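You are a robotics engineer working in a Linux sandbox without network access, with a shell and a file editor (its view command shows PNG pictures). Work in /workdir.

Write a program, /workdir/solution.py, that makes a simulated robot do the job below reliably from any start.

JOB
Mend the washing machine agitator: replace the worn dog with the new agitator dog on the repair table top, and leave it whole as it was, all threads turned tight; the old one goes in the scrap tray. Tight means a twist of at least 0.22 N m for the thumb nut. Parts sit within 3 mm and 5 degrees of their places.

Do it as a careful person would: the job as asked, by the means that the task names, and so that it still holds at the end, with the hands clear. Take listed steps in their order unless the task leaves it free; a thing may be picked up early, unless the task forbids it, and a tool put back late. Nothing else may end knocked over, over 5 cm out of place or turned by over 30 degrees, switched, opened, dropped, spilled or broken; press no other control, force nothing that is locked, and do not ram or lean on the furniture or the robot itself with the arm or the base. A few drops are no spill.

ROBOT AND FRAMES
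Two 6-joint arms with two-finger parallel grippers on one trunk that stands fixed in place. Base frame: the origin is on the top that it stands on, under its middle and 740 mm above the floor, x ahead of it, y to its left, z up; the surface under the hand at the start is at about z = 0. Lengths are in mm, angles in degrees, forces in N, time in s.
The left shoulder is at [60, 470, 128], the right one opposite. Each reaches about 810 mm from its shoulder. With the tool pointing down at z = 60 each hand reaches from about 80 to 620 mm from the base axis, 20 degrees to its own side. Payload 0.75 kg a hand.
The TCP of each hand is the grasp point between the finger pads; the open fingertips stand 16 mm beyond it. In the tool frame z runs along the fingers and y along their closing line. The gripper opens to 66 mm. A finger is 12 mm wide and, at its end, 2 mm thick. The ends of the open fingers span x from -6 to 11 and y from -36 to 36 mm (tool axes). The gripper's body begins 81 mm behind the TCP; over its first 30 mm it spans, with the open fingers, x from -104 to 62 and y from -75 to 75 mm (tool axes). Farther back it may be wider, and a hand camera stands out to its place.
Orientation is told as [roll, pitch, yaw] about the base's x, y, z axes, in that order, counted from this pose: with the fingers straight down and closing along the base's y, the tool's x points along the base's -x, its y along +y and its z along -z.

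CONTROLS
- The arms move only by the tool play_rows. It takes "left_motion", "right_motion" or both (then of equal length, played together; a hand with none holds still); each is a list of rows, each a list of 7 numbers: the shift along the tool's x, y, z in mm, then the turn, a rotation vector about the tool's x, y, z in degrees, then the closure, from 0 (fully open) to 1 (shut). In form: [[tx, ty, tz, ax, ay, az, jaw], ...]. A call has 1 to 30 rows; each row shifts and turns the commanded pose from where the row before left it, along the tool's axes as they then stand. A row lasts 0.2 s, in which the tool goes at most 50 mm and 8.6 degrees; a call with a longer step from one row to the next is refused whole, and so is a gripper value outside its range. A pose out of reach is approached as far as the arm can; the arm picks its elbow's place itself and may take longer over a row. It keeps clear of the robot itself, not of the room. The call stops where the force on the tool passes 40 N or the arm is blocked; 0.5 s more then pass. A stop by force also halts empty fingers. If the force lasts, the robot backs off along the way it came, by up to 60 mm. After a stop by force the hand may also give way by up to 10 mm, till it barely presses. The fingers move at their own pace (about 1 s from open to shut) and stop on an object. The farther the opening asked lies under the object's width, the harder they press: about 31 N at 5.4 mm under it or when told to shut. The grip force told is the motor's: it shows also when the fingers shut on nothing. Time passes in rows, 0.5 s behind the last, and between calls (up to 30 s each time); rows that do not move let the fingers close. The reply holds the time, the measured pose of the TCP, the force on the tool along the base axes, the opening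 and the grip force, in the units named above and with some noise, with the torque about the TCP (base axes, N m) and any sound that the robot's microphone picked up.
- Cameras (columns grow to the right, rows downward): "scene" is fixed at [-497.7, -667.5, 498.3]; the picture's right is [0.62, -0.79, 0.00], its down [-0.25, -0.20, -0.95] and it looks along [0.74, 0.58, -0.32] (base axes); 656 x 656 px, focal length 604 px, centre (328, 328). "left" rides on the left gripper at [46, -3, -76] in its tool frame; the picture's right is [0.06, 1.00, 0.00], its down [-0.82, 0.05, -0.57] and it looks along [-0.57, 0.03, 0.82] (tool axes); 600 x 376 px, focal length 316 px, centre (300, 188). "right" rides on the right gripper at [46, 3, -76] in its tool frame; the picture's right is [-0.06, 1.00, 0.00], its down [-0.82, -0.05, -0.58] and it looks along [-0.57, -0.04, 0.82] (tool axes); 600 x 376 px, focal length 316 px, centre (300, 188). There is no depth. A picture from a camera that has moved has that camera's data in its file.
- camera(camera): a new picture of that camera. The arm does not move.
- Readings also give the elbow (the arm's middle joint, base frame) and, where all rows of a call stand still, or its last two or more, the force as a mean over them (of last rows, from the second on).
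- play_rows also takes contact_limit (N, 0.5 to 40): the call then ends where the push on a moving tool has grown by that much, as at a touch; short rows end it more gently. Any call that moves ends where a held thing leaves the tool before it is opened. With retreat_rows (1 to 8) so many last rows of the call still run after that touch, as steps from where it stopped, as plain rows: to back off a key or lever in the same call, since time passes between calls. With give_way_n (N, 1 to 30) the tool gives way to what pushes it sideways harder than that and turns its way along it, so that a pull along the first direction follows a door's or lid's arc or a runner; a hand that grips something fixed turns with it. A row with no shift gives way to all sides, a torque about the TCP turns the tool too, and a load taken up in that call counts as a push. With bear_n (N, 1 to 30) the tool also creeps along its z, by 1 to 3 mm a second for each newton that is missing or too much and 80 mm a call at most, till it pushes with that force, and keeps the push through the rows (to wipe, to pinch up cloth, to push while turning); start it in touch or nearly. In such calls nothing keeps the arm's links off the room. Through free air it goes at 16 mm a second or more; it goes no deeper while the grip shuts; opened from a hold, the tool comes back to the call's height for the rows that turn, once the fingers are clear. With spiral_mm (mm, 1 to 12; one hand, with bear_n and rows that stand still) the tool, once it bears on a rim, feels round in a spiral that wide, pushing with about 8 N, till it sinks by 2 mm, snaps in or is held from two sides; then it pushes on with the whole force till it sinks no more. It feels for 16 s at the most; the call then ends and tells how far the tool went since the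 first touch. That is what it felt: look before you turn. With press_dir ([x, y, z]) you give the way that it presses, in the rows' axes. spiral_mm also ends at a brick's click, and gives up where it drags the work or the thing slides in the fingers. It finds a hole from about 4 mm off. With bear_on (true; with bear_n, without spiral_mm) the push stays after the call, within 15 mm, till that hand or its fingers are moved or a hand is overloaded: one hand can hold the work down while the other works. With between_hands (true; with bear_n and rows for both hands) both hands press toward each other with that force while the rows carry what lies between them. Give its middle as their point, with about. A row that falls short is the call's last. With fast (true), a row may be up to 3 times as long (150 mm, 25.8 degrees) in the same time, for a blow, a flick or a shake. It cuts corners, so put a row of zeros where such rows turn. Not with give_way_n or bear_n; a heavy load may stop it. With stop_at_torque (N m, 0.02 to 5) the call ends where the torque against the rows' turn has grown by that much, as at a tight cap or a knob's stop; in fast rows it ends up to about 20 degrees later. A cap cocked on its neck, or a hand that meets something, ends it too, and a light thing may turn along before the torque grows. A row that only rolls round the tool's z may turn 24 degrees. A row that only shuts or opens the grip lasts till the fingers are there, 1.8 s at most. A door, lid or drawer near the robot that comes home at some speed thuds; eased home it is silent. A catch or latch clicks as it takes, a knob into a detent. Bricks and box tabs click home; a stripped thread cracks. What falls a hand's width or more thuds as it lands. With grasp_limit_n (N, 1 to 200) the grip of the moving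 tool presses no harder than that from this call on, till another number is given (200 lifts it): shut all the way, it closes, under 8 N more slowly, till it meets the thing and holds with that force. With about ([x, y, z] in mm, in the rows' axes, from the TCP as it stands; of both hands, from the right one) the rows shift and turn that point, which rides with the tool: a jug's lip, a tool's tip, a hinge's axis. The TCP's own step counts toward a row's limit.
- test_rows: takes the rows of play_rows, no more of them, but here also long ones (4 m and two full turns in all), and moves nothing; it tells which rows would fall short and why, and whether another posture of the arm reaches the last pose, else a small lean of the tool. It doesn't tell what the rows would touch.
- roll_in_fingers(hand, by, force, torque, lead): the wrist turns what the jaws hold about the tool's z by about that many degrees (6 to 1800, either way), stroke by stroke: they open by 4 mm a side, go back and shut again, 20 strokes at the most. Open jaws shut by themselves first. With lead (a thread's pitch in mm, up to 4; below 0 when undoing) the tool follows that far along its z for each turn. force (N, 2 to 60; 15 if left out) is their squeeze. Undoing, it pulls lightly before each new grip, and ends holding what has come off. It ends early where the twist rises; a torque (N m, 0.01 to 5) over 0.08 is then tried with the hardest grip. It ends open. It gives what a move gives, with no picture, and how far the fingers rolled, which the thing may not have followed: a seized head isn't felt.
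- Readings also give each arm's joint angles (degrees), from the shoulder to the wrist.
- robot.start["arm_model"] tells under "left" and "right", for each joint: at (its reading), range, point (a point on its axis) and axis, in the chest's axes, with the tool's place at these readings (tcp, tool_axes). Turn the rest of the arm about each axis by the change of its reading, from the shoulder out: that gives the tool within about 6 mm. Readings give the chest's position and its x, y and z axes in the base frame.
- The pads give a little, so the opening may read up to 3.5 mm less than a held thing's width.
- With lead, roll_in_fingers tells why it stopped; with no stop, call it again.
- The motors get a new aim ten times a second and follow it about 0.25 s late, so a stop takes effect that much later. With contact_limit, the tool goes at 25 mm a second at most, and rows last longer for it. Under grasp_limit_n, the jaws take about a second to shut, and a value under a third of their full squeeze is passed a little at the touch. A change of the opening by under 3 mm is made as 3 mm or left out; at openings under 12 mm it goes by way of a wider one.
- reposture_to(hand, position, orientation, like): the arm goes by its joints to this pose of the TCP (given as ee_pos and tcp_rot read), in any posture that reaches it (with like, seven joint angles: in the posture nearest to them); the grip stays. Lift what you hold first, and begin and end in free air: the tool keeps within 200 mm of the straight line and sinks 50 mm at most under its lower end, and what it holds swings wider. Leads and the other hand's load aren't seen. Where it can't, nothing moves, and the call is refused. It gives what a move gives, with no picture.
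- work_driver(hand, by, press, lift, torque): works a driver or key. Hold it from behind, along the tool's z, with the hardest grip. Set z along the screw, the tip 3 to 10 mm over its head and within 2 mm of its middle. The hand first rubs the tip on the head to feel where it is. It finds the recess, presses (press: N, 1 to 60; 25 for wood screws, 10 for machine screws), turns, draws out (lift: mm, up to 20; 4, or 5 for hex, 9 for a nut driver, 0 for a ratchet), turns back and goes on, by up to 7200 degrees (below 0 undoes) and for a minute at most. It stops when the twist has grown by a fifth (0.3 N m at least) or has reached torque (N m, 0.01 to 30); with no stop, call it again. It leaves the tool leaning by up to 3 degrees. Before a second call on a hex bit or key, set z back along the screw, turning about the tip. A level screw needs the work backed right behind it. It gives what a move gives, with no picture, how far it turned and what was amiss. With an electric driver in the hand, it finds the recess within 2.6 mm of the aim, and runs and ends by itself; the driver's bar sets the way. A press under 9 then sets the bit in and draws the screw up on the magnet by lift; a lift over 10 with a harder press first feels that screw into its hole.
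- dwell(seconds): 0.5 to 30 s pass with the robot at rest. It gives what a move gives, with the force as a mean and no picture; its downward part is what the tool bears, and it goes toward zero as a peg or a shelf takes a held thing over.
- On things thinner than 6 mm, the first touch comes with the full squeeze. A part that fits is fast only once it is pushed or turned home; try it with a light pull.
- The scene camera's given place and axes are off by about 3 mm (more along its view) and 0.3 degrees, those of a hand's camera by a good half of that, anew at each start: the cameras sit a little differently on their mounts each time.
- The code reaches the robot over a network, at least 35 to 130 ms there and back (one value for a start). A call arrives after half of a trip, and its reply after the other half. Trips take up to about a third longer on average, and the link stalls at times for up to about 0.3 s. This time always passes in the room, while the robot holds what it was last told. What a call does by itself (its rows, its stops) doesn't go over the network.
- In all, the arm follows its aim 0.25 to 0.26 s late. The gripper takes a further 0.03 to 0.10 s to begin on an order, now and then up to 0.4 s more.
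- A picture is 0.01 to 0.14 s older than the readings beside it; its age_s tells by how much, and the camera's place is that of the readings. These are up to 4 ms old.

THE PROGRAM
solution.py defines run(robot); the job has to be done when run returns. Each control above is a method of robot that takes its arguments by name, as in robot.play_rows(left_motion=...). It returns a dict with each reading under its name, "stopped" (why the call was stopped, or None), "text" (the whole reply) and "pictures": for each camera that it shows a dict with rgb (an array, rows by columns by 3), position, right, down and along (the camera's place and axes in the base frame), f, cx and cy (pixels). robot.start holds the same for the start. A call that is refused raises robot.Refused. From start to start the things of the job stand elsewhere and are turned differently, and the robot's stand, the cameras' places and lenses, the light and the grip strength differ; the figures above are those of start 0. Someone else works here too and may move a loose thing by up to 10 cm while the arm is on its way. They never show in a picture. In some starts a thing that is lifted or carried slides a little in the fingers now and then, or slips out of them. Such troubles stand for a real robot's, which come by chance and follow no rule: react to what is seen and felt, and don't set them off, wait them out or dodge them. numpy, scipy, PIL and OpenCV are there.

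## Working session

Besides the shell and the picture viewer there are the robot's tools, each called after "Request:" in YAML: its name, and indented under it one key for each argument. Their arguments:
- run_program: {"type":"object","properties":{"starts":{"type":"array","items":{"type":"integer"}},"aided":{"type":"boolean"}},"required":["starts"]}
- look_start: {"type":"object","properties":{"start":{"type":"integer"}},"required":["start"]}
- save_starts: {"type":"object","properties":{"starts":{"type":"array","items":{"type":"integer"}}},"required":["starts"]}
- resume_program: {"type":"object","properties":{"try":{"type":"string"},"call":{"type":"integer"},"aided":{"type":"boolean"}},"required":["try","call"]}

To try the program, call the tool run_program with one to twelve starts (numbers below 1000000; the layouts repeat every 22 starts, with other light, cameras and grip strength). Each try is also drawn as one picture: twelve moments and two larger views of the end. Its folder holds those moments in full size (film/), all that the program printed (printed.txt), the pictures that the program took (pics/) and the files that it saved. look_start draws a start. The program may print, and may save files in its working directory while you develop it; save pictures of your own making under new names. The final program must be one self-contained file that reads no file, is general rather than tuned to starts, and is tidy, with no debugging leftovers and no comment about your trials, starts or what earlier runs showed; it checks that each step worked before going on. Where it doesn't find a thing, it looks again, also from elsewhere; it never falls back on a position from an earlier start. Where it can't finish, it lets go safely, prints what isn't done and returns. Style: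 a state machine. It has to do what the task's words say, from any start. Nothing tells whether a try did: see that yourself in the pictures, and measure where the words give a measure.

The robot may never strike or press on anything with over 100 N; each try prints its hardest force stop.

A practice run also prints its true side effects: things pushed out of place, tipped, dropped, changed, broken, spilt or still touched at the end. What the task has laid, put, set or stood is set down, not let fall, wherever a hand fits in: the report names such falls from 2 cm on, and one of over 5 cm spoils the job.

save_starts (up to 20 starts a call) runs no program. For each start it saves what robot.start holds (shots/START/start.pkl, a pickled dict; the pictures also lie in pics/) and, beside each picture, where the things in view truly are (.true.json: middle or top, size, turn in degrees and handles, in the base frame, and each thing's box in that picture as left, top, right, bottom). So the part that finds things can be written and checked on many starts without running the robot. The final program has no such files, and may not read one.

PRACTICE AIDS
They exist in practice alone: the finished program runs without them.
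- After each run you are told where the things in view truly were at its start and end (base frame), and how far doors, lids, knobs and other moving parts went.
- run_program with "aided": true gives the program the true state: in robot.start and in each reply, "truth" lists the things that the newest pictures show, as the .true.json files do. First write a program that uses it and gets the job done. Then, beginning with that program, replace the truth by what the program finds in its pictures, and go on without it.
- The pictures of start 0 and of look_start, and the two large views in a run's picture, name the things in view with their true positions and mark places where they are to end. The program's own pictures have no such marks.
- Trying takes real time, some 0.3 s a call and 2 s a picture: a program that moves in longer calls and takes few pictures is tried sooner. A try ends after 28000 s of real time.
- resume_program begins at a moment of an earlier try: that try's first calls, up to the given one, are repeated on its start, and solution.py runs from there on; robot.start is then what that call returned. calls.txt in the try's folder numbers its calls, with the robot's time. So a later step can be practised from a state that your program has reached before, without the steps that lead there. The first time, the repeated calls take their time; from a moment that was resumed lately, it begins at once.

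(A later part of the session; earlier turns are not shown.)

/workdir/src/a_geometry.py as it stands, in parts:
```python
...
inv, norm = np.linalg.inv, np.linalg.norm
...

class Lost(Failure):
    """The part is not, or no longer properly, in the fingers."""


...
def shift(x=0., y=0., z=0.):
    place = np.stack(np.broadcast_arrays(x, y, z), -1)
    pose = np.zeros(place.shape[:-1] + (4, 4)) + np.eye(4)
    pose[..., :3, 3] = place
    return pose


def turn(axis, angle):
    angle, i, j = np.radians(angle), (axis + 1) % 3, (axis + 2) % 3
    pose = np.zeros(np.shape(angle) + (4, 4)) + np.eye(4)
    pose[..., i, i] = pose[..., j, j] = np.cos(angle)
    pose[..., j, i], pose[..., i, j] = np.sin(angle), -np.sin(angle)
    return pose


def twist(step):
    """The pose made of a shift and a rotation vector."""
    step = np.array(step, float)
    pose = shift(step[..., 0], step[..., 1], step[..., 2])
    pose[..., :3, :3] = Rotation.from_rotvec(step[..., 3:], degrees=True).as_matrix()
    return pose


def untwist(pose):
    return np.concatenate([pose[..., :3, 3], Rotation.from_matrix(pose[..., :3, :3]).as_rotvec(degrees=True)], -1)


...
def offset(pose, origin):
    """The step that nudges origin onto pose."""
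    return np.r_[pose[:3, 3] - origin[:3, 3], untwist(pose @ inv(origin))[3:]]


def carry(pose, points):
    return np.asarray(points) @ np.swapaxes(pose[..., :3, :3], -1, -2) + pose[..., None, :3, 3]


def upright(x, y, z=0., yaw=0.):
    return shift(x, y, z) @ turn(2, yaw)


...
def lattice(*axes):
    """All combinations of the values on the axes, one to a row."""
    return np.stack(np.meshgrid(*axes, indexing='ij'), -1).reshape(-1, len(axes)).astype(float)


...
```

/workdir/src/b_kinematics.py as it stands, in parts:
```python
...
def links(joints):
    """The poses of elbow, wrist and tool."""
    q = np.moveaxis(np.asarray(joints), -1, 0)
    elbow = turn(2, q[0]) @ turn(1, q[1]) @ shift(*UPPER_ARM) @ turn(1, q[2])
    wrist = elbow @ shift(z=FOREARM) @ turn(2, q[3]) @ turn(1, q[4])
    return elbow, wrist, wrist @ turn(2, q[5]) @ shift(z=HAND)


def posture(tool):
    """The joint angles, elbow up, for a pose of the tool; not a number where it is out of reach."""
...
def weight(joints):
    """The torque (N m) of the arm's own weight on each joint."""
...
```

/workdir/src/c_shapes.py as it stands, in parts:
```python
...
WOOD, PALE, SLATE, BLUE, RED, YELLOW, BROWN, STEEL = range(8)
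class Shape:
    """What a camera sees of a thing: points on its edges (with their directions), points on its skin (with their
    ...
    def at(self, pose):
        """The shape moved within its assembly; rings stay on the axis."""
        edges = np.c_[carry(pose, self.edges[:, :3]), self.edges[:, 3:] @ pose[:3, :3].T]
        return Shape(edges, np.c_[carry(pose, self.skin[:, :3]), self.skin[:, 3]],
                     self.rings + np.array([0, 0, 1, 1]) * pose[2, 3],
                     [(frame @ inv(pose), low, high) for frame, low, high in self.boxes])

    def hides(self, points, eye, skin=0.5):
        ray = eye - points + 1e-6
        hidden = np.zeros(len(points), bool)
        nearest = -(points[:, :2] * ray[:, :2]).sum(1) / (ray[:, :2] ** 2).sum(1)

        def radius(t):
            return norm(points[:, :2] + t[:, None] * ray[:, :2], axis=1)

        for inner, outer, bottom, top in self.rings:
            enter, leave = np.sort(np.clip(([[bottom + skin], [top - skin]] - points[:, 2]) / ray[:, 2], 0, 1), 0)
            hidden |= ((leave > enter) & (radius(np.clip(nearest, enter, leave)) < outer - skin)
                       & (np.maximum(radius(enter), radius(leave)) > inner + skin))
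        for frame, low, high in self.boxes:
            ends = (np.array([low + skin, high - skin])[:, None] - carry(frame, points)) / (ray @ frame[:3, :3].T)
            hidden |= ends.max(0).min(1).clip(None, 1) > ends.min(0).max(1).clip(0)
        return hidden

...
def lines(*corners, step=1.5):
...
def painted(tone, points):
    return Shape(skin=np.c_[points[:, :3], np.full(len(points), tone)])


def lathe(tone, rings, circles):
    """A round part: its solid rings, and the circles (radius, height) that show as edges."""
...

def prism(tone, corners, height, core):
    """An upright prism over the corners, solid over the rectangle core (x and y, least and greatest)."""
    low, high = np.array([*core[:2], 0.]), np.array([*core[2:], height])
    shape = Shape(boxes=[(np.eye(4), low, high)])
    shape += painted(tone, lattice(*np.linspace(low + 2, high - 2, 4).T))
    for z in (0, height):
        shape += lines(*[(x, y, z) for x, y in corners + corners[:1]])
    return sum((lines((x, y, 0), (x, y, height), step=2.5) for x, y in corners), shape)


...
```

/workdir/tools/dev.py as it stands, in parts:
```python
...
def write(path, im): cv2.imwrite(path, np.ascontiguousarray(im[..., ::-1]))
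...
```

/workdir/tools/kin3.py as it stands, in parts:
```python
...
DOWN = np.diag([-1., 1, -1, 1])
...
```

View /workdir/tmp/m.png

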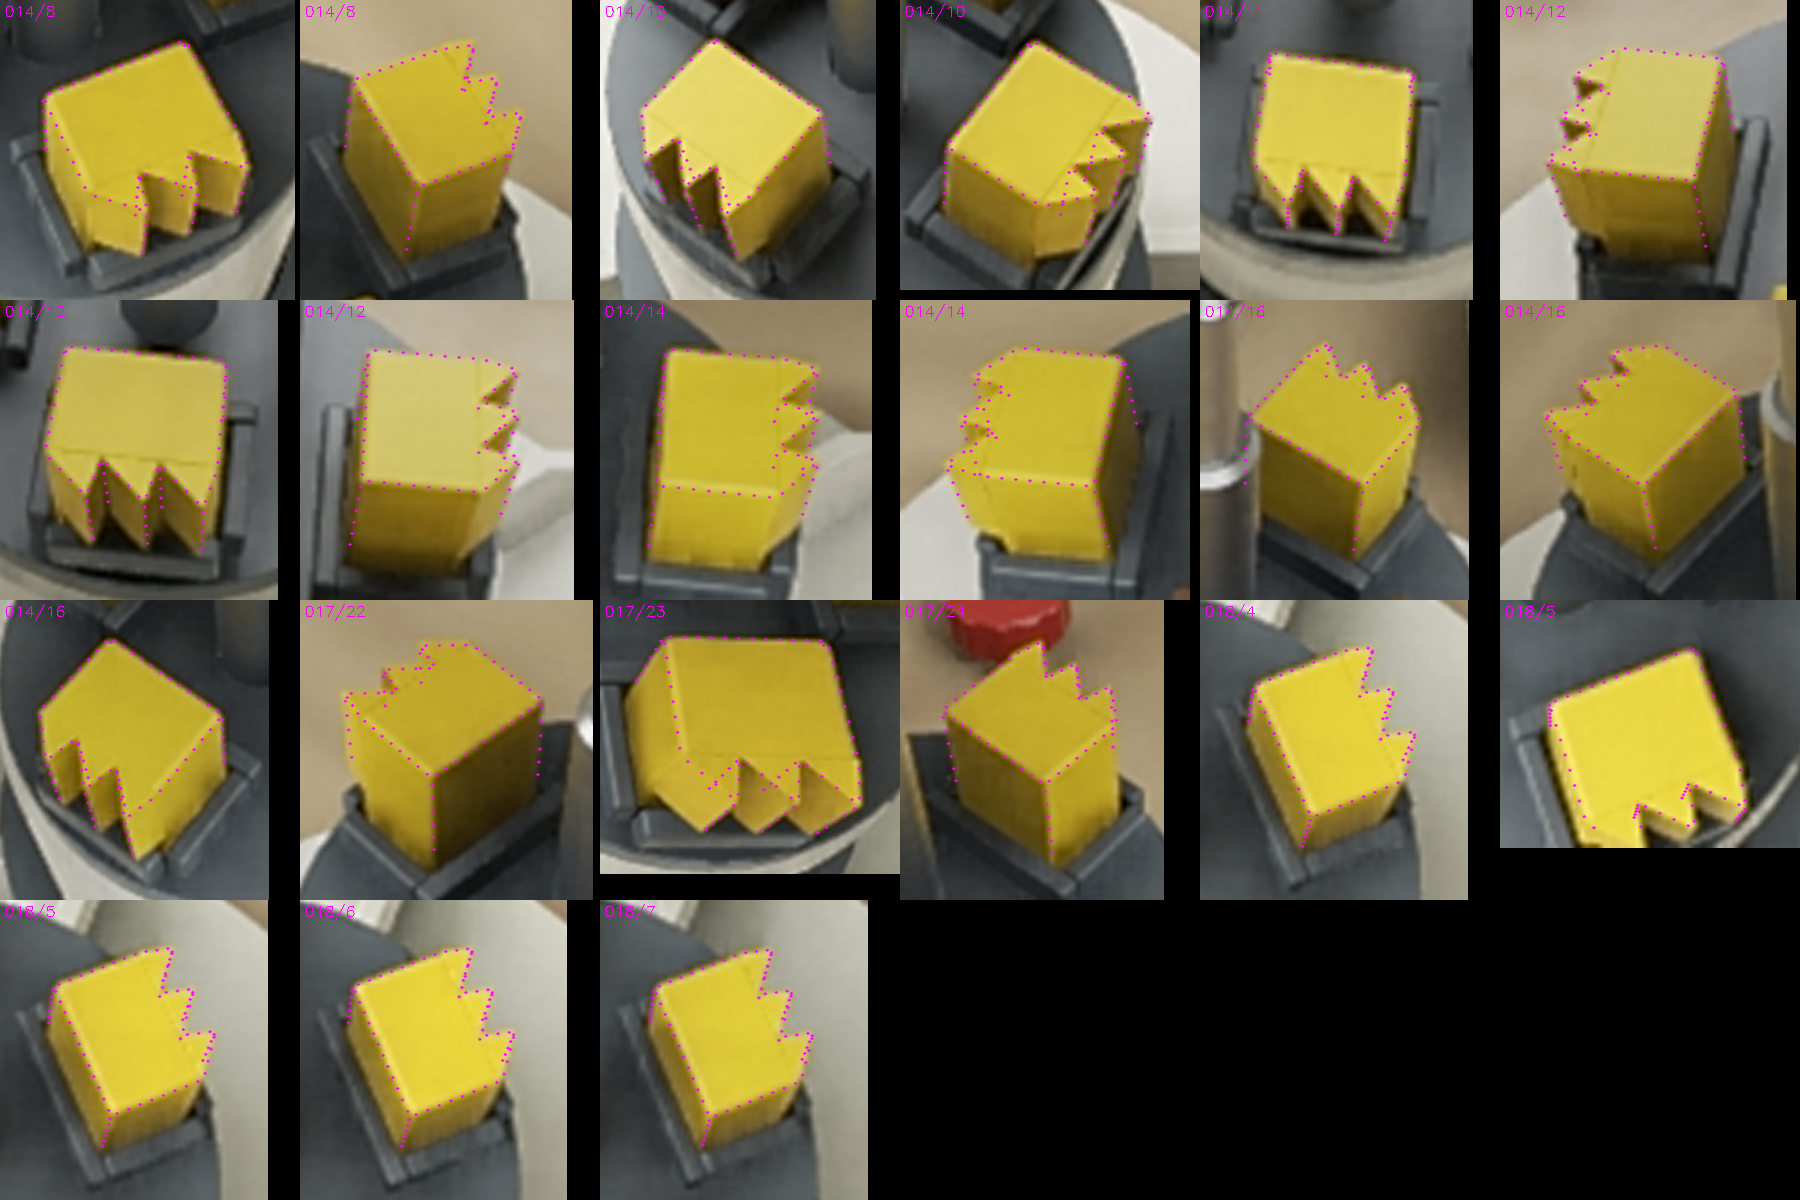

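```bash
cd /workdir && python3 -c "
import pickle
for s in (0,3,12):
    d=pickle.load(open(f'shots/{s}/start.pkl','rb'))
    print({k:v for k,v in d.items() if k.endswith(('ee_pos','tcp_rot'))}, {c:round(p['f'],1) for c,p in d['pictures'].items()})
for side in ('left','right'):
    m=d['arm_model'][side]
    print(side, m if not isinstance(m,dict) else '')
    if isinstance(m,dict):
        for k,v in m.items(): print('  ',k,v)
print(d.keys())
"; cat tools/e11.py tools/e12.py tools/e14.py tools/e15.py; sed -n 1,200p tools/lib3.py | grep -n "def " 
```

```text
{'left_ee_pos': [300.7, 470.6, 358.5], 'left_tcp_rot': [0.1, 0.9, -0.1], 'right_ee_pos': [266.7, -322.9, 364.5], 'right_tcp_rot': [-0.5, 0.8, 0.1]} {'scene': 604.5, 'right': 316.0, 'left': 316.0}
{'left_ee_pos': [257.0, 331.2, 367.4], 'left_tcp_rot': [0.5, 0.7, -0.1], 'right_ee_pos': [300.4, -469.4, 324.0], 'right_tcp_rot': [-0.1, 1.0, 0.4]} {'scene': 691.8, 'right': 316.0, 'left': 316.0}
{'left_ee_pos': [257.0, 134.3, 331.1], 'left_tcp_rot': [1.0, 0.6, -0.2], 'right_ee_pos': [276.4, -83.4, 329.9], 'right_tcp_rot': [-0.9, 0.6, 0.4]} {'scene': 901.2, 'right': 316.0, 'left': 316.0}
left 
   at [59.61, 11.64, 0.0, 54.58, 0.08, 114.98, 59.39]
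   range [[-175.0, 175.0], [-104.0, 70.0], [0.0, 0.0], [2.0, 178.0], [-175.0, 175.0], [-105.0, 126.0], [-175.0, 175.0]]
   point [[60.0, 470.0, -48.0], [60.0, 470.0, 0.0], [60.0, 470.0, 0.0], [120.1, 367.5, 281.9], [212.7, 209.6, 362.5], [259.0, 130.7, 402.8], [257.8, 132.5, 298.1]]
   axis [[0.0, 0.0, -1.0], [0.8626, 0.5059, 0.0], [0.0, 0.0, 0.0], [0.8626, 0.5059, 0.0], [-0.4629, 0.7894, -0.4032], [0.8629, 0.5054, -0.0013], [0.0117, -0.0175, 0.9998]]
   slides [False, False, False, False, False, False, False]
   tcp [256.7, 134.2, 203.1]
   tool_axes [[-0.9999, 0.0036, 0.011], [0.0038, 0.9998, 0.0174], [-0.0109, 0.0175, -0.9998]]
right 
   at [60.75, 29.53, 0.0, 25.98, 0.08, 125.61, 60.35]
   range [[-175.0, 175.0], [-104.0, 70.0], [0.0, 0.0], [2.0, 178.0], [-175.0, 175.0], [-105.0, 126.0], [-175.0, 175.0]]
   point [[60.0, -470.0, -48.0], [60.0, -470.0, 0.0], [60.0, -470.0, 0.0], [157.6, -295.8, 231.7], [238.1, -151.9, 344.9], [278.4, -80.0, 401.6], [277.3, -81.8, 296.8]]
   axis [[0.0, 0.0, 1.0], [-0.8725, 0.4887, 0.0], [0.0, 0.0, 0.0], [-0.8725, 0.4887, 0.0], [0.4028, 0.7192, 0.5662], [-0.8729, 0.488, 0.0012], [-0.0107, -0.0166, -0.9998]]
   slides [False, False, False, False, False, False, False]
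   tcp [276.4, -83.3, 201.9]
   tool_axes [[-0.9999, -0.0068, 0.01], [-0.007, 0.9998, -0.0165], [-0.0099, -0.0166, -0.9998]]
dict_keys(['stopped', 'text', 't', 'left_ee_pos', 'left_tcp_rot', 'left_force', 'left_torque', 'left_finger_gap', 'left_gripper_force', 'left_joint angles', 'left_elbow', 'right_ee_pos', 'right_tcp_rot', 'right_force', 'right_torque', 'right_finger_gap', 'right_gripper_force', 'right_joint angles', 'right_elbow', 'chest position', 'chest axes', 'pictures', 'arm_model'])
def run(robot):
    rng = np.random.default_rng(1); D = []
    H = {s: Hand(robot, s) for s in ('left', 'right')}
    C = {s: pose(H[s].read[:3, 3], rpy(0, 0, 0)) for s in H}
    def rec(r, n): D.append(dict(n=n, C={s: C[s].copy() for s in H}, r={k: v for k, v in r.items() if k not in ('pictures', 'truth')}))
    rec(robot.start, 0)
    for it in range(170):
        big = it % 6 == 0; G = {}
        for s in H:
            sg = 1 if s == 'right' else -1
            if big:
                b = np.radians(rng.uniform(0, 50)); rad = rng.uniform(230, 430)
                p = np.array([60+rad*np.cos(b), sg*(-470+rad*np.sin(b)), rng.uniform(290, 330)])
                G[s] = pose(p, rpy(rng.uniform(-12, 12), rng.uniform(-12, 5), sg*np.degrees(b)+rng.uniform(-70, 70)))
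            else:
                a = np.exp(rng.uniform(np.log(0.3), np.log(8)))
                G[s] = pose(C[s][:3, 3]+rng.normal(0, a, 3), rot(rng.normal(0, a/5, 3))@C[s][:3, :3])
        n = max(int(np.ceil(max(np.linalg.norm(G[s][:3, 3]-C[s][:3, 3])/25, np.linalg.norm(rotvec(G[s][:3, :3]@C[s][:3, :3].T))/7))) for s in H)
        hold = int(rng.choice([0, 2, 5])); M = {}
        for s in H:
            A = C[s].copy(); rv = rotvec(G[s][:3, :3]@A[:3, :3].T); rows = []
            for t in np.arange(1, n+1)/n:
                N = pose(A[:3, 3]+t*(G[s][:3, 3]-A[:3, 3]), rot(rv*t)@A[:3, :3]); d = inv(C[s])@N; C[s] = N
                rows.append([*map(float, d[:3, 3]), *map(float, rotvec(d[:3, :3])), 0.])
            M[s+'_motion'] = (rows+[[0.]*7]*hold)[:30]
        r = robot.play_rows(**M); rec(r, (n, hold))
        if r['stopped'] or 'reach' in r['text']: log(it, r['text']); break
        if it % 17 == 3: rec(robot.dwell(seconds=5), (0, 25))
    pickle.dump(dict(D=D, model=robot.start['arm_model']), open('D.pkl', 'wb'))
def main(robot):
    h = Arm(robot, 'right', OFF); A = np.array([202.6, -98.8, 0.])
    u = lambda a: np.array([np.cos(np.radians(a)), np.sin(np.radians(a)), 0])
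    h.swing(down(A+[0, 0, 240], -11))
    yaw = 169.; D = A+28*u(yaw)
    at = lambda z, d=0: down(D+[0, 0, z]+d, yaw-180)
    h.jaw = 1-32/66
    h.go(at(165)); h.settle(at(165)); r = h.look('worn'); show(r, ['worn', 'base'])
    h.go(at(137), 8); h.settle(at(137)); h.look('worn')
    h.grip(0); h.look('held'); h.go(at(146), 3); h.settle(at(146)); r = h.look('held'); show(r, ['worn', 'base'])
    for d in [0*u(0), 0.7*u(yaw), -0.7*u(yaw), 0.7*u(yaw+90), -0.7*u(yaw+90), 1.4*u(yaw), -1.4*u(yaw), 1.4*u(yaw+90), -1.4*u(yaw+90)]:
        log('offset', d)
        h.settle(at(144.5, d))
        for z in (142, 139.5, 137, 135): 
            h.go(at(z, d), 1.5, relax=False, learn=False)
            if h.force[2] > 6: break
        r = h.look('held'); show(r, ['worn', 'base'])
        h.go(shift(0, 0, 145-h.T[2, 3])@h.T, 3)
    h.go(at(175)); h.look('held'); h.go(at(240)); h.look('held')
    P = np.array([330, -130, 0.]); h.swing(down(P+[0, 0, 240], 0)); h.go(down(P+[0, 0, 35], 0)); h.look('held'); h.go(down(P+[0, 0, 24], 0), 3); h.grip(35)
    h.go(down(P+[0, 0, 60], 0)); r = h.look('worn table'); show(r, ['worn']); h.go(down(P+[0, 0, 240], 0))
    h.swing(at(240)); h.look('pocket'); h.go(at(165)); h.look('pocket'); h.go(at(145)); h.look('pocket'); h.go(at(145, -20*u(yaw))); h.look('pocket'); h.go(at(145, 20*u(yaw))); h.look('pocket'); h.go(at(240))
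    for y in (40, 80, -60):
        h.swing(down(D+[0, 0, 240], y)); h.go(down(D-10*u(y)+[0, 0, 160], y)); h.look('pocket'); h.go(down(D+[0, 0, 240], y))
def spin(h, by, dz=0., step=20, **k):
    n = int(np.ceil(abs(by)/step)); r = h.send([h.command@shift(z=dz*i/n)@turn(2, by*i/n) for i in range(1, n+1)], **k); h.say(r, 'spin', round(h.q[5], 1)); return r
def main(robot):
    h = Arm(robot, 'right', OFF); A = np.array([214.3, -102.2, 0.])
    h.grip(46); r = h.look(); show(r, ['nut', 'ret', 'base'])
    z = truth(r, 'thumb nut')['foot_top_z'][0]+20
    for i in range(9):
        spin(h, -150-h.q[5]); G = down([*A[:2], z], angles(h.T)[2]); h.go(G); h.settle(G, 0.6, 3)
        h.grip(0); h.go(shift(0, 0, -1.2)@h.T, relax=False, learn=False)
        r = spin(h, 300, 1.0, 12, stop_at_torque=0.15); st = r['stopped']
        r = h.look(); show(r, ['nut', 'ret', 'base']); z = truth(r, 'thumb nut')['foot_top_z'][0]+20
        if st: break
        h.grip(46)
    for i in range(10):
        spin(h, 1.)
    r = h.look(); show(r, ['nut', 'ret', 'base'])
def spin(h, by, dz=0., step=20, **k):
    n = int(np.ceil(abs(by)/step)); r = h.send([h.command@shift(z=dz*i/n)@turn(2, by*i/n) for i in range(1, n+1)], **k); h.say(r, 'spin', round(h.q[5], 1)); return r
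def main(robot):
    h = Arm(robot, 'right', OFF)
    for i in range(14):
        spin(h, 5., step=2.5); h.dwell(0.7)
        r = h.look(); show(r, ['nut', 'ret', 'base'])
5:def turn(axis, angle):
10:def shift(x=0., y=0., z=0.):
14:def twist(v):
16:def untwist(T): return np.r_[T[:3, 3], Rotation.from_matrix(T[:3, :3]).as_rotvec(degrees=True)]
18:def carry(T, P): return np.asarray(P)@np.swapaxes(T[..., :3, :3], -1, -2)+(T[..., None, :3, 3] if T.ndim > 2 else T[:3, 3])
19:def links(q):
24:def joints(T):
33:def weight(q):
40:def reading(r, side):
46:def log(*a): print(*a, file=OUT, flush=True)
47:def save(): pickle.dump(LOG, open('log.pkl', 'wb'))
48:def show(r, names=None):
51:def truth(r, name):
54:def down(p, yaw, lean=0.): return shift(*p)@turn(2, yaw)@turn(1, lean)@DOWN
55:def angles(T): return Rotation.from_matrix((T@DOWN)[:3, :3]).as_euler('xyz', degrees=True)
60:    def __init__(s, robot, side, off=np.zeros(6)):
65:    def note(s, r):
68:    def tool(s, q): return s.base@links(q+s.offset+FLEX*weight(q))[2]
69:    def solve(s, T):
72:    def resync(s):
74:    def send(s, targets, quiet=False, **k):
82:    def run(s, Q, relax=True, learn=True, quiet=False, **k):
97:    def say(s, r, *a):
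101:    def line(s, G, step=25.):
107:    def go(s, G, step=25., **k): return s.run(s.line(G, step), **k)
108:    def swing(s, G, **k):
111:    def settle(s, G, tol=0.35, n=12):
113:        def error(q):
124:    def grip(s, gap, **k):
126:    def dwell(s, t=1.):
128:    def look(s, tag='', cam=None):
133:def run(robot):
```

```bash
cd /workdir && grep -h -o -i ".\{0,120\}reach.\{0,160\}" runs/*/out.txt runs/*/printed.txt 2>/dev/null | cut -c1-300 | sort | uniq | head -8; grep -h ">>" runs/*/out.txt | cut -c1-200 | sed 's/[0-9.]\+/N/g' | sort | uniq -c | sort -rn | head -20; ls runs/021_start0 runs/021_start0/film | head -30; cat runs/021_start0/calls.txt | head -5
```

```text
    assert q is not None and -61 < q[0] < 75.5 and (q > s.kin.rng[:, 0]+1).all() and (q < s.kin.rng[:, 1]-1).all(), ('reach', q)
   >> ["left hand out of reach, approached as far as the arm can: row 1 (row 1: the arm would meet the robot's body; short by 26.0 mm and 4.0 degrees)"]
   >> ["left hand out of reach, approached as far as the arm can: row 16 (row 16: the arm would meet the robot's body; short by 5.0 mm and 6.0 degrees)"]
   >> ["left hand out of reach, approached as far as the arm can: row 5 (row 5: the arm would meet the robot's body; short by 5.0 mm and 3.0 degrees)"]
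   >> ["left hand out of reach, approached as far as the arm can: row 7 (row 7: the arm would meet the robot's body; short by 3.0 mm and 3.0 degrees)"]
   >> ["left hand out of reach, approached as far as the arm can: row 9 (row 9: the arm would meet the robot's body; short by 4.0 mm and 2.0 degrees)"]
   >> ["right hand out of reach, approached as far as the arm can: row 1 (row 1: the arm would meet the robot's body; short by 10.0 mm and 5.0 degrees)"]
   >> ["right hand out of reach, approached as far as the arm can: row 1 (row 1: the arm would meet the robot's body; short by 11.0 mm and 5.0 degrees)"]
      4    >> ['fingers rolled: -N', 'strokes: N']
      3    >> ['heard: pop']
      2    >> ['heard: snap']
      1    >> ['stopped in row N (right hand): the torque grew by the amount asked; the commanded pose is now the measured one']
runs/021_start0:
calls.txt
film
film.png
log.pkl
out.txt
pics
printed.txt
solution.py

runs/021_start0/film:
00_0s.png
01_12s.png
02_15s.png
03_22s.png
04_24s.png
05_30s.png
06_37s.png
07_48s.png
08_54s.png
09_64s.png
10_70s.png
11_80s.png
1 5.8 s play_rows
2 5.9 s camera
3 7.9 s play_rows
4 8.0 s camera
5 10.0 s play_rows
```

```bash
cd /workdir && python3 - <<'EOF'
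import re
s=open('src/c_shapes.py').read()
i=s.index('def prism(')
s=s[:i]+'''def block(x, y, bottom, top):
    """A solid box between the bounds on x and y."""
    return Shape(boxes=[(np.eye(4), np.array([x[0], y[0], bottom]), np.array([x[1], y[1], top]))])


def frame(x, y, z):
    """The edges of a level rectangle."""
    return lines(*[(x[i], y[j], z) for i, j in ((0, 0), (1, 0), (1, 1), (0, 1), (0, 0))])


def dog(tone, tooth):
    """Its three teeth point along x."""
    teeth = [corner for y in (-9, -3, 3) for corner in ((5.7, y), (5.7 + tooth, y + 5))]
    skin = lattice(np.linspace(-6.9, 5.6, 5), np.linspace(-8.9, 8.9, 6), np.linspace(1, 21.9, 6))
    return sum([lines(*[(x, y, 22) for x, y in [(-7, -9), *teeth, (5.7, 9), (-7, 9), (-7, -9)]]),
                lines((5.7, -9, 0), (-7, -9, 0), (-7, 9, 0), (5.7, 9, 0)),
                *[lines((x, y, 9), (x, y, 22), step=2.5) for x, y in teeth[1:]],
                *[lines((-7, y, 0), (-7, y, 22), step=2.5) for y in (-9, 9)]],
               block((-7, 5.7), (-9, 9), 0, 22) + painted(tone, skin))


def fourfold(shape):
    return sum((shape.at(turn(2, angle)) for angle in (90, 180, 270)), shape)


CUP = lathe(BLUE, [(38, 42, 0, 51.5), (0, 38, 20, 41.4), (0, 15.2, 41.4, 70), (0, 12, 70, 73)],
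            [(42, 51.4), (38, 51.8), (15.2, 69.9), (12.1, 73), (15.2, 41.4), (42, 0)])
NUT = lathe(RED, [(4.2, 16.5, 0, 18)], [(16.4, 17.6), (4.2, 18), (16.5, 1)])
RETAINER = lathe(SLATE, [(4.4, 45, 0, 5.2), (32.9, 37.1, 5.2, 12), (4.4, 20.1, 5.2, 20)],
                 [(45, 5.2), (32.9, 12.7), (37.1, 11.2), (20.1, 20), (4.35, 20)])
SLEEVE = lathe(PALE, [(15.8, 24, 81, 96), (15.8, 45, 70, 80.5), (41, 45, 0, 70)],
               [(24, 96), (15.8, 96), (43, 81.6), (45, 79.3), (45, 0)])
NEW_DOG, WORN_DOG = dog(YELLOW, 4.3), dog(BROWN, 1.3)
RIB = sum((lines((50, y, 48), (86, y, 38), (108, y, 17), step=4) for y in (-2.6, 2.6)), block((45, 86), (-2.6, 2.6), 0, 38))
BASE = (lathe(PALE, [(0, 110, 0, 6), (0, 47, 6, 55), (0, 40.4, 60, 107)], [(110, 6), (110, 0)])
        + lathe(SLATE, [(40, 48, 55, 60)], [(48, 60), (48, 55)]) + fourfold(RIB.at(turn(2, 45))))
STUD = Shape(rings=[(0, 5.5, 112, 156), (0, 4, 156, 189), (0, 3, 189, 210)])
DISC = lathe(SLATE, [(0, 38.4, 107, 112)], [(38.4, 112)])
POCKET = (lines((8, -9.9, 5.7), (-8, -9.9, 5.7), (-8, 9.9, 5.7), (8, 9.9, 5.7))
          + lines((8, -12.6, 5.7), (-10.7, -12.6, 5.7), (-10.7, 12.6, 5.7), (8, 12.6, 5.7))
          + frame((8, 10.4), (-10, 10), 4))
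POCKETS = upright(0, 0, 112, np.arange(4) * 90) @ shift(27.35)
'''
s=s.replace("for frame, low, high in self.boxes])","for inward, low, high in self.boxes])").replace("[(frame @ inv(pose), low, high)","[(inward @ inv(pose), low, high)")
s=s.replace("for frame, low, high in self.boxes:","for inward, low, high in self.boxes:").replace("carry(frame, points)) / (ray @ frame[:3, :3].T)","carry(inward, points)) / (ray @ inward[:3, :3].T)")
open('src/c_shapes.py','w').write(s)
EOF
cat > src/e_arm.py <<'EOF'
# ---------------------------------------------------------------- one arm

SAG = np.array([0, -0.145, -0.12, -0.85, -0.1, 0])  # degrees for each N m that the motors give way
FLEX = np.array([0, 0, 0, -0.3, -0.28, -3.0])  # degrees for each N m that the links bend beyond the readings
FRICTION, FRICTION_BY_LOAD = np.array([0.3, 0.02, 0.4, 0.12, 0.07, 0.29]), np.array([0, 0.088, 0, 0, 0, 0])
LOWEST, HIGHEST = np.array([-60, -60, 22, -100, 15, -172]), np.array([75, 68, 165, 100, 123, 172])
FINGER = np.array([(6.5, 0, 17), (-5, 0, 17), (6.5, 2.5, 17), (-17, 0, -55), (25, 25, -56), (-17, 60, -55),
                   (22, 60, -58)])
WIDEST = 66.


def camera_pose(picture):
    pose = shift(*picture['position'])
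    axes = np.transpose([picture[axis] for axis in ('right', 'down', 'along')])
    pose[:3, :3] = Rotation.from_matrix(axes).as_matrix()
    return pose


class Arm:
    """Moves the true tool, as far as the calibration knows it, in spite of soft joints and friction."""

    def __init__(self, robot, side):
        self.robot, self.side, self.sign = robot, side, 1 if side == 'left' else -1
        self.shoulder = shift(60, 470 * self.sign, 128)
        self.errors = np.zeros(12)  # of the six joints' zeros, and of the camera's seat
        self.load = self.hold = None  # the thing in the fingers, and its pose in the tool's frame
        self.closure = 0.
        self.note(robot.start)
        self.resume()
        self.mount = inv(self.shoulder @ links(self.joints)[2]) @ camera_pose(robot.start['pictures'][side])

    def note(self, reply):
        roll, pitch, yaw = reply[self.side + '_tcp_rot']
        reading = upright(*reply[self.side + '_ee_pos'], yaw) @ turn(1, pitch) @ turn(0, roll) @ DOWN
        self.joints = posture(inv(self.shoulder) @ reading)
        self.gap, self.lift = reply[self.side + '_finger_gap'], reply[self.side + '_force'][2]
        self.torque = reply[self.side + '_torque'][2]

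    def resume(self):
        """Takes the command up again from where the arm stands."""
        self.command = links(self.joints + SAG * weight(self.joints))[2]
        self.trim, self.bias = np.zeros(6), np.zeros(6)

    def tool(self, joints):
        return self.shoulder @ links(joints + self.errors[:6] + FLEX * weight(joints))[2]

    @property
    def pose(self):
        return self.tool(self.joints)

    @property
    def eye(self):
        return twist(self.errors[6:]) @ self.mount

    def solve(self, pose):
        joints = posture(inv(self.shoulder) @ pose) - self.errors[:6]
        return joints - FLEX * weight(joints)

    def leeway(self, joints):
        """How far the joints are from their nearest limit; below 0 where the arm cannot go."""
        inward = joints * [-self.sign, 1, 1, 1, 1, 1]
        return np.nan_to_num(np.minimum(inward - LOWEST, HIGHEST - inward).min(-1), nan=-99)

    def fingers(self, gap):
        return [(FINGER + [0, gap / 2, 0]) * [1, side, 1] for side in (1, -1)]

    def send(self, commands, **options):
        """Plays the commanded poses; tells whether a stop that was asked for ended them."""
        rows = [[*step.round(4).tolist(), self.closure]
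                for step in untwist(inv(np.array([self.command, *commands[:-1]])) @ commands)]
        self.command, stop = commands[-1], None
        for first in range(0, len(rows), 30):
            reply = self.robot.play_rows(**{self.side + '_motion': rows[first:first + 30]}, **options)
            self.note(reply)
            stop = reply['stopped'] or ('out of reach' if 'out of reach' in reply['text'] else None)
            if stop:
                self.resume()
                break
        if self.load and self.gap < self.load.width - 6:
            raise Lost(f'the {self.load.name} is not in the fingers')
        if stop and not options:
            raise Blocked(f'the {self.side} arm was stopped: {stop}')
        return bool(stop)

    def follow(self, path, touching=False):
        """Runs through the postures, leading each joint by its friction. In free air it learns from the miss."""
        last, way, ways = self.joints, np.zeros(6), []
        for joints in path:
            moved = abs(joints - last) > 0.03
            way, last = np.where(moved, np.sign(joints - last), way), np.where(moved, joints, last)
            ways.append(way)
        torques, sweep = weight(path), abs(path[-1] - self.joints)
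        self.trim = self.bias + (self.trim - self.bias) * np.exp(-sweep / 1.5)
        rest = path + SAG * torques + self.trim
        commands = rest + np.array(ways) * (FRICTION + FRICTION_BY_LOAD * abs(torques))
        if touching:
            self.send(links(commands)[2])
            return
        self.send(links(np.vstack([commands, commands[-1], commands[-1], rest[-1]]))[2])
        self.trim = self.trim - np.clip(self.joints - path[-1], -2, 2) * np.where(way != 0, 0.8, 0.5)
        self.bias = self.bias + (self.trim - self.bias) * 0.3 * (sweep > 1)

    def line(self, start, goal, step=25.):
        move, spin = goal[:3, 3] - start[:3, 3], untwist(inv(start) @ goal) * [0, 0, 0, 1, 1, 1]
        count = int(max(norm(move) / step, norm(spin) / 6)) + 1
        share = np.arange(1, count + 1)[:, None] / count
        return self.solve(shift(*(move * share).T) @ start @ twist(spin * share))

    def arc(self, start, goal):
        """The postures of a move by the joints."""
        ends = self.solve(np.array([start, goal]))
        if np.isnan(ends).any():
            return ends
        fine = np.linspace(*ends, 30)
        tools = self.tool(fine)
        steps = untwist(inv(tools[:-1]) @ tools[1:])
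        count = int(29 * max(norm(steps[:, :3], axis=1).max() / 35, norm(steps[:, 3:], axis=1).max() / 7)) + 1
        return np.linspace(*ends, count + 1)[1:]

    def go(self, goal, step=25., touching=False):
        path = self.line(self.pose, goal, step)
        if self.leeway(path).min() < min(-1., self.leeway(self.joints) - 0.5):
            raise Blocked(f'the {self.side} arm cannot reach far enough')
        self.follow(path, touching)

    def rise(self, height, step=25.):
        self.go(shift(z=height) @ self.pose, step)

    def settle(self, goal, within=0.8, tries=5):
        """Creeps onto the goal, with as few joints as will do."""
        scale = np.array([within, within, 1, 0.6, 0.6, 0.7])
        for _ in range(tries):
            miss = offset(self.pose, goal) / scale
            if max(norm(miss[:2]), *abs(miss)) < 1:
                return
            rates = np.array([offset(tool, goal) / scale - miss for tool in self.tool(self.joints + np.eye(6) / 10)]).T
            for used in ([3, 4], [3, 4, 5], [1, 3, 4], [2, 3, 4], [0, 3, 4, 5], [1, 2, 3, 4], range(6)):
                change = np.zeros(6)
                change[used] = -np.linalg.lstsq(rates[:, used], miss, rcond=None)[0]
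                if abs(miss + rates @ change).max() < 0.8:
                    break
            self.follow((self.joints + change / 10)[None])

    def spin(self, angle, advance=0., step=20., **options):
        """Turns the tool about its own axis, clockwise from above, and moves it on like a screw."""
        share = np.linspace(0, 1, int(abs(angle) / step) + 2)[1:]
        return self.send(self.command @ shift(z=advance * share) @ turn(2, angle * share), **options)

    def grip(self, gap):
        self.closure = float(np.clip(1 - gap / WIDEST, 0, 1))
        if gap:
            self.load = None
        self.send(self.command[None])
EOF
python3 - <<'EOF'
s=open('/workdir/src/a_geometry.py').read()
s=s.replace('''class Lost(Failure):''','''class Blocked(Failure):
    """An arm cannot get where it is to go."""


class Lost(Failure):''')
open('/workdir/src/a_geometry.py','w').write(s)
EOF
cat > tools/s1.py <<'EOF'
import pickle
def run(robot):
    L=[dict(side='scene',pic=robot.start['pictures']['scene'],truth=robot.start.get('truth'))]
    for side in ('left','right'):
        arm=Arm(robot,side); L.append(dict(side=side,mount=arm.mount,gap=arm.gap,pic=robot.start['pictures'][side],truth=None))
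        for k in range(6):
            yaw=-arm.sign*(45+(k-2.5)*60)
            G=upright(260,250*arm.sign,350,yaw)@shift(-60)@DOWN
            P=arm.arc(arm.pose,G); assert arm.leeway(P).min()>-3,(k,P[-1])
            arm.follow(P); r=robot.camera(camera=side)
            L.append(dict(side=side,mount=arm.mount,gap=arm.gap,pic=r['pictures'][side],truth=r.get('truth')))
        arm.follow(arm.arc(arm.pose,upright(300,470*arm.sign,360)@DOWN))
    r=robot.camera(camera='scene'); L.append(dict(side='scene',pic=r['pictures']['scene'],truth=r.get('truth')))
    pickle.dump(L,open('log.pkl','wb'))
EOF
cat > tmp/q.py <<'EOF'
exec(open('/workdir/tools/dev.py').read())
class R: start=pickle.load(open('shots/0/start.pkl','rb'))
for side in ('left','right'):
    arm=Arm(R,side)
    for k in range(6):
        yaw=-arm.sign*(45+(k-2.5)*60)
        G=upright(260,250*arm.sign,350,yaw)@shift(-60)@DOWN; q=arm.solve(G); print(side,yaw,q,arm.leeway(q),len(arm.arc(arm.pose,G)))
EOF
python3 tmp/q.py
```

```text
left 105.0 [ -52.21    3.88   61.2    -0.01  114.91 -157.21] 8.09259474602834 16
left 45.0 [ -59.02   -5.59   72.57   -0.01  113.02 -104.02] 9.980563012231144 10
left -15.0 [-55.21 -16.33  83.36  -0.01 112.98 -40.21] 10.018714048937426 7
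left -75.0 [-41.3  -16.95  83.92   0.01 113.05  33.7 ] 9.95270511756597 11
left -135.0 [-36.22  -6.68  73.77   0.02 112.91  98.78] 10.086434985682757 20
left -195.0 [-42.4    3.34  61.89   0.01 114.75 152.6 ] 8.245821428135827 28
right -105.0 [ 52.21   3.88  61.2    0.01 114.91 157.21] 8.09259474602834 16
right -45.0 [ 59.02  -5.59  72.57   0.01 113.02 104.02] 9.980563012231144 7
right 15.0 [ 55.21 -16.33  83.36   0.01 112.98  40.21] 10.018714048937426 3
right 75.0 [ 41.3  -16.95  83.92  -0.01 113.05 -33.7 ] 9.95270511756597 11
right 135.0 [ 36.22  -6.68  73.77  -0.02 112.91 -98.78] 10.086434985682757 20
right 195.0 [  42.4     3.34   61.89   -0.01  114.75 -152.6 ] 8.245821428135827 28
```

```bash
cd /workdir && cat > tools/mk.sh <<'EOF'
#!/bin/bash
# usage: mk.sh [extra files]
cd /workdir; python3 - "$@" <<'PY'
import glob,sys
parts=[open(f).read().strip('\n') for f in sorted(glob.glob('src/[a-z]_*.py'))+sys.argv[1:]]
open('solution.py','w').write('\n\n\n'.join(parts)+'\n')
PY
python3 -m py_compile solution.py && wc -l solution.py
EOF
chmod +x tools/mk.sh; tools/mk.sh tools/s1.py
```

```text
561 solution.py
```

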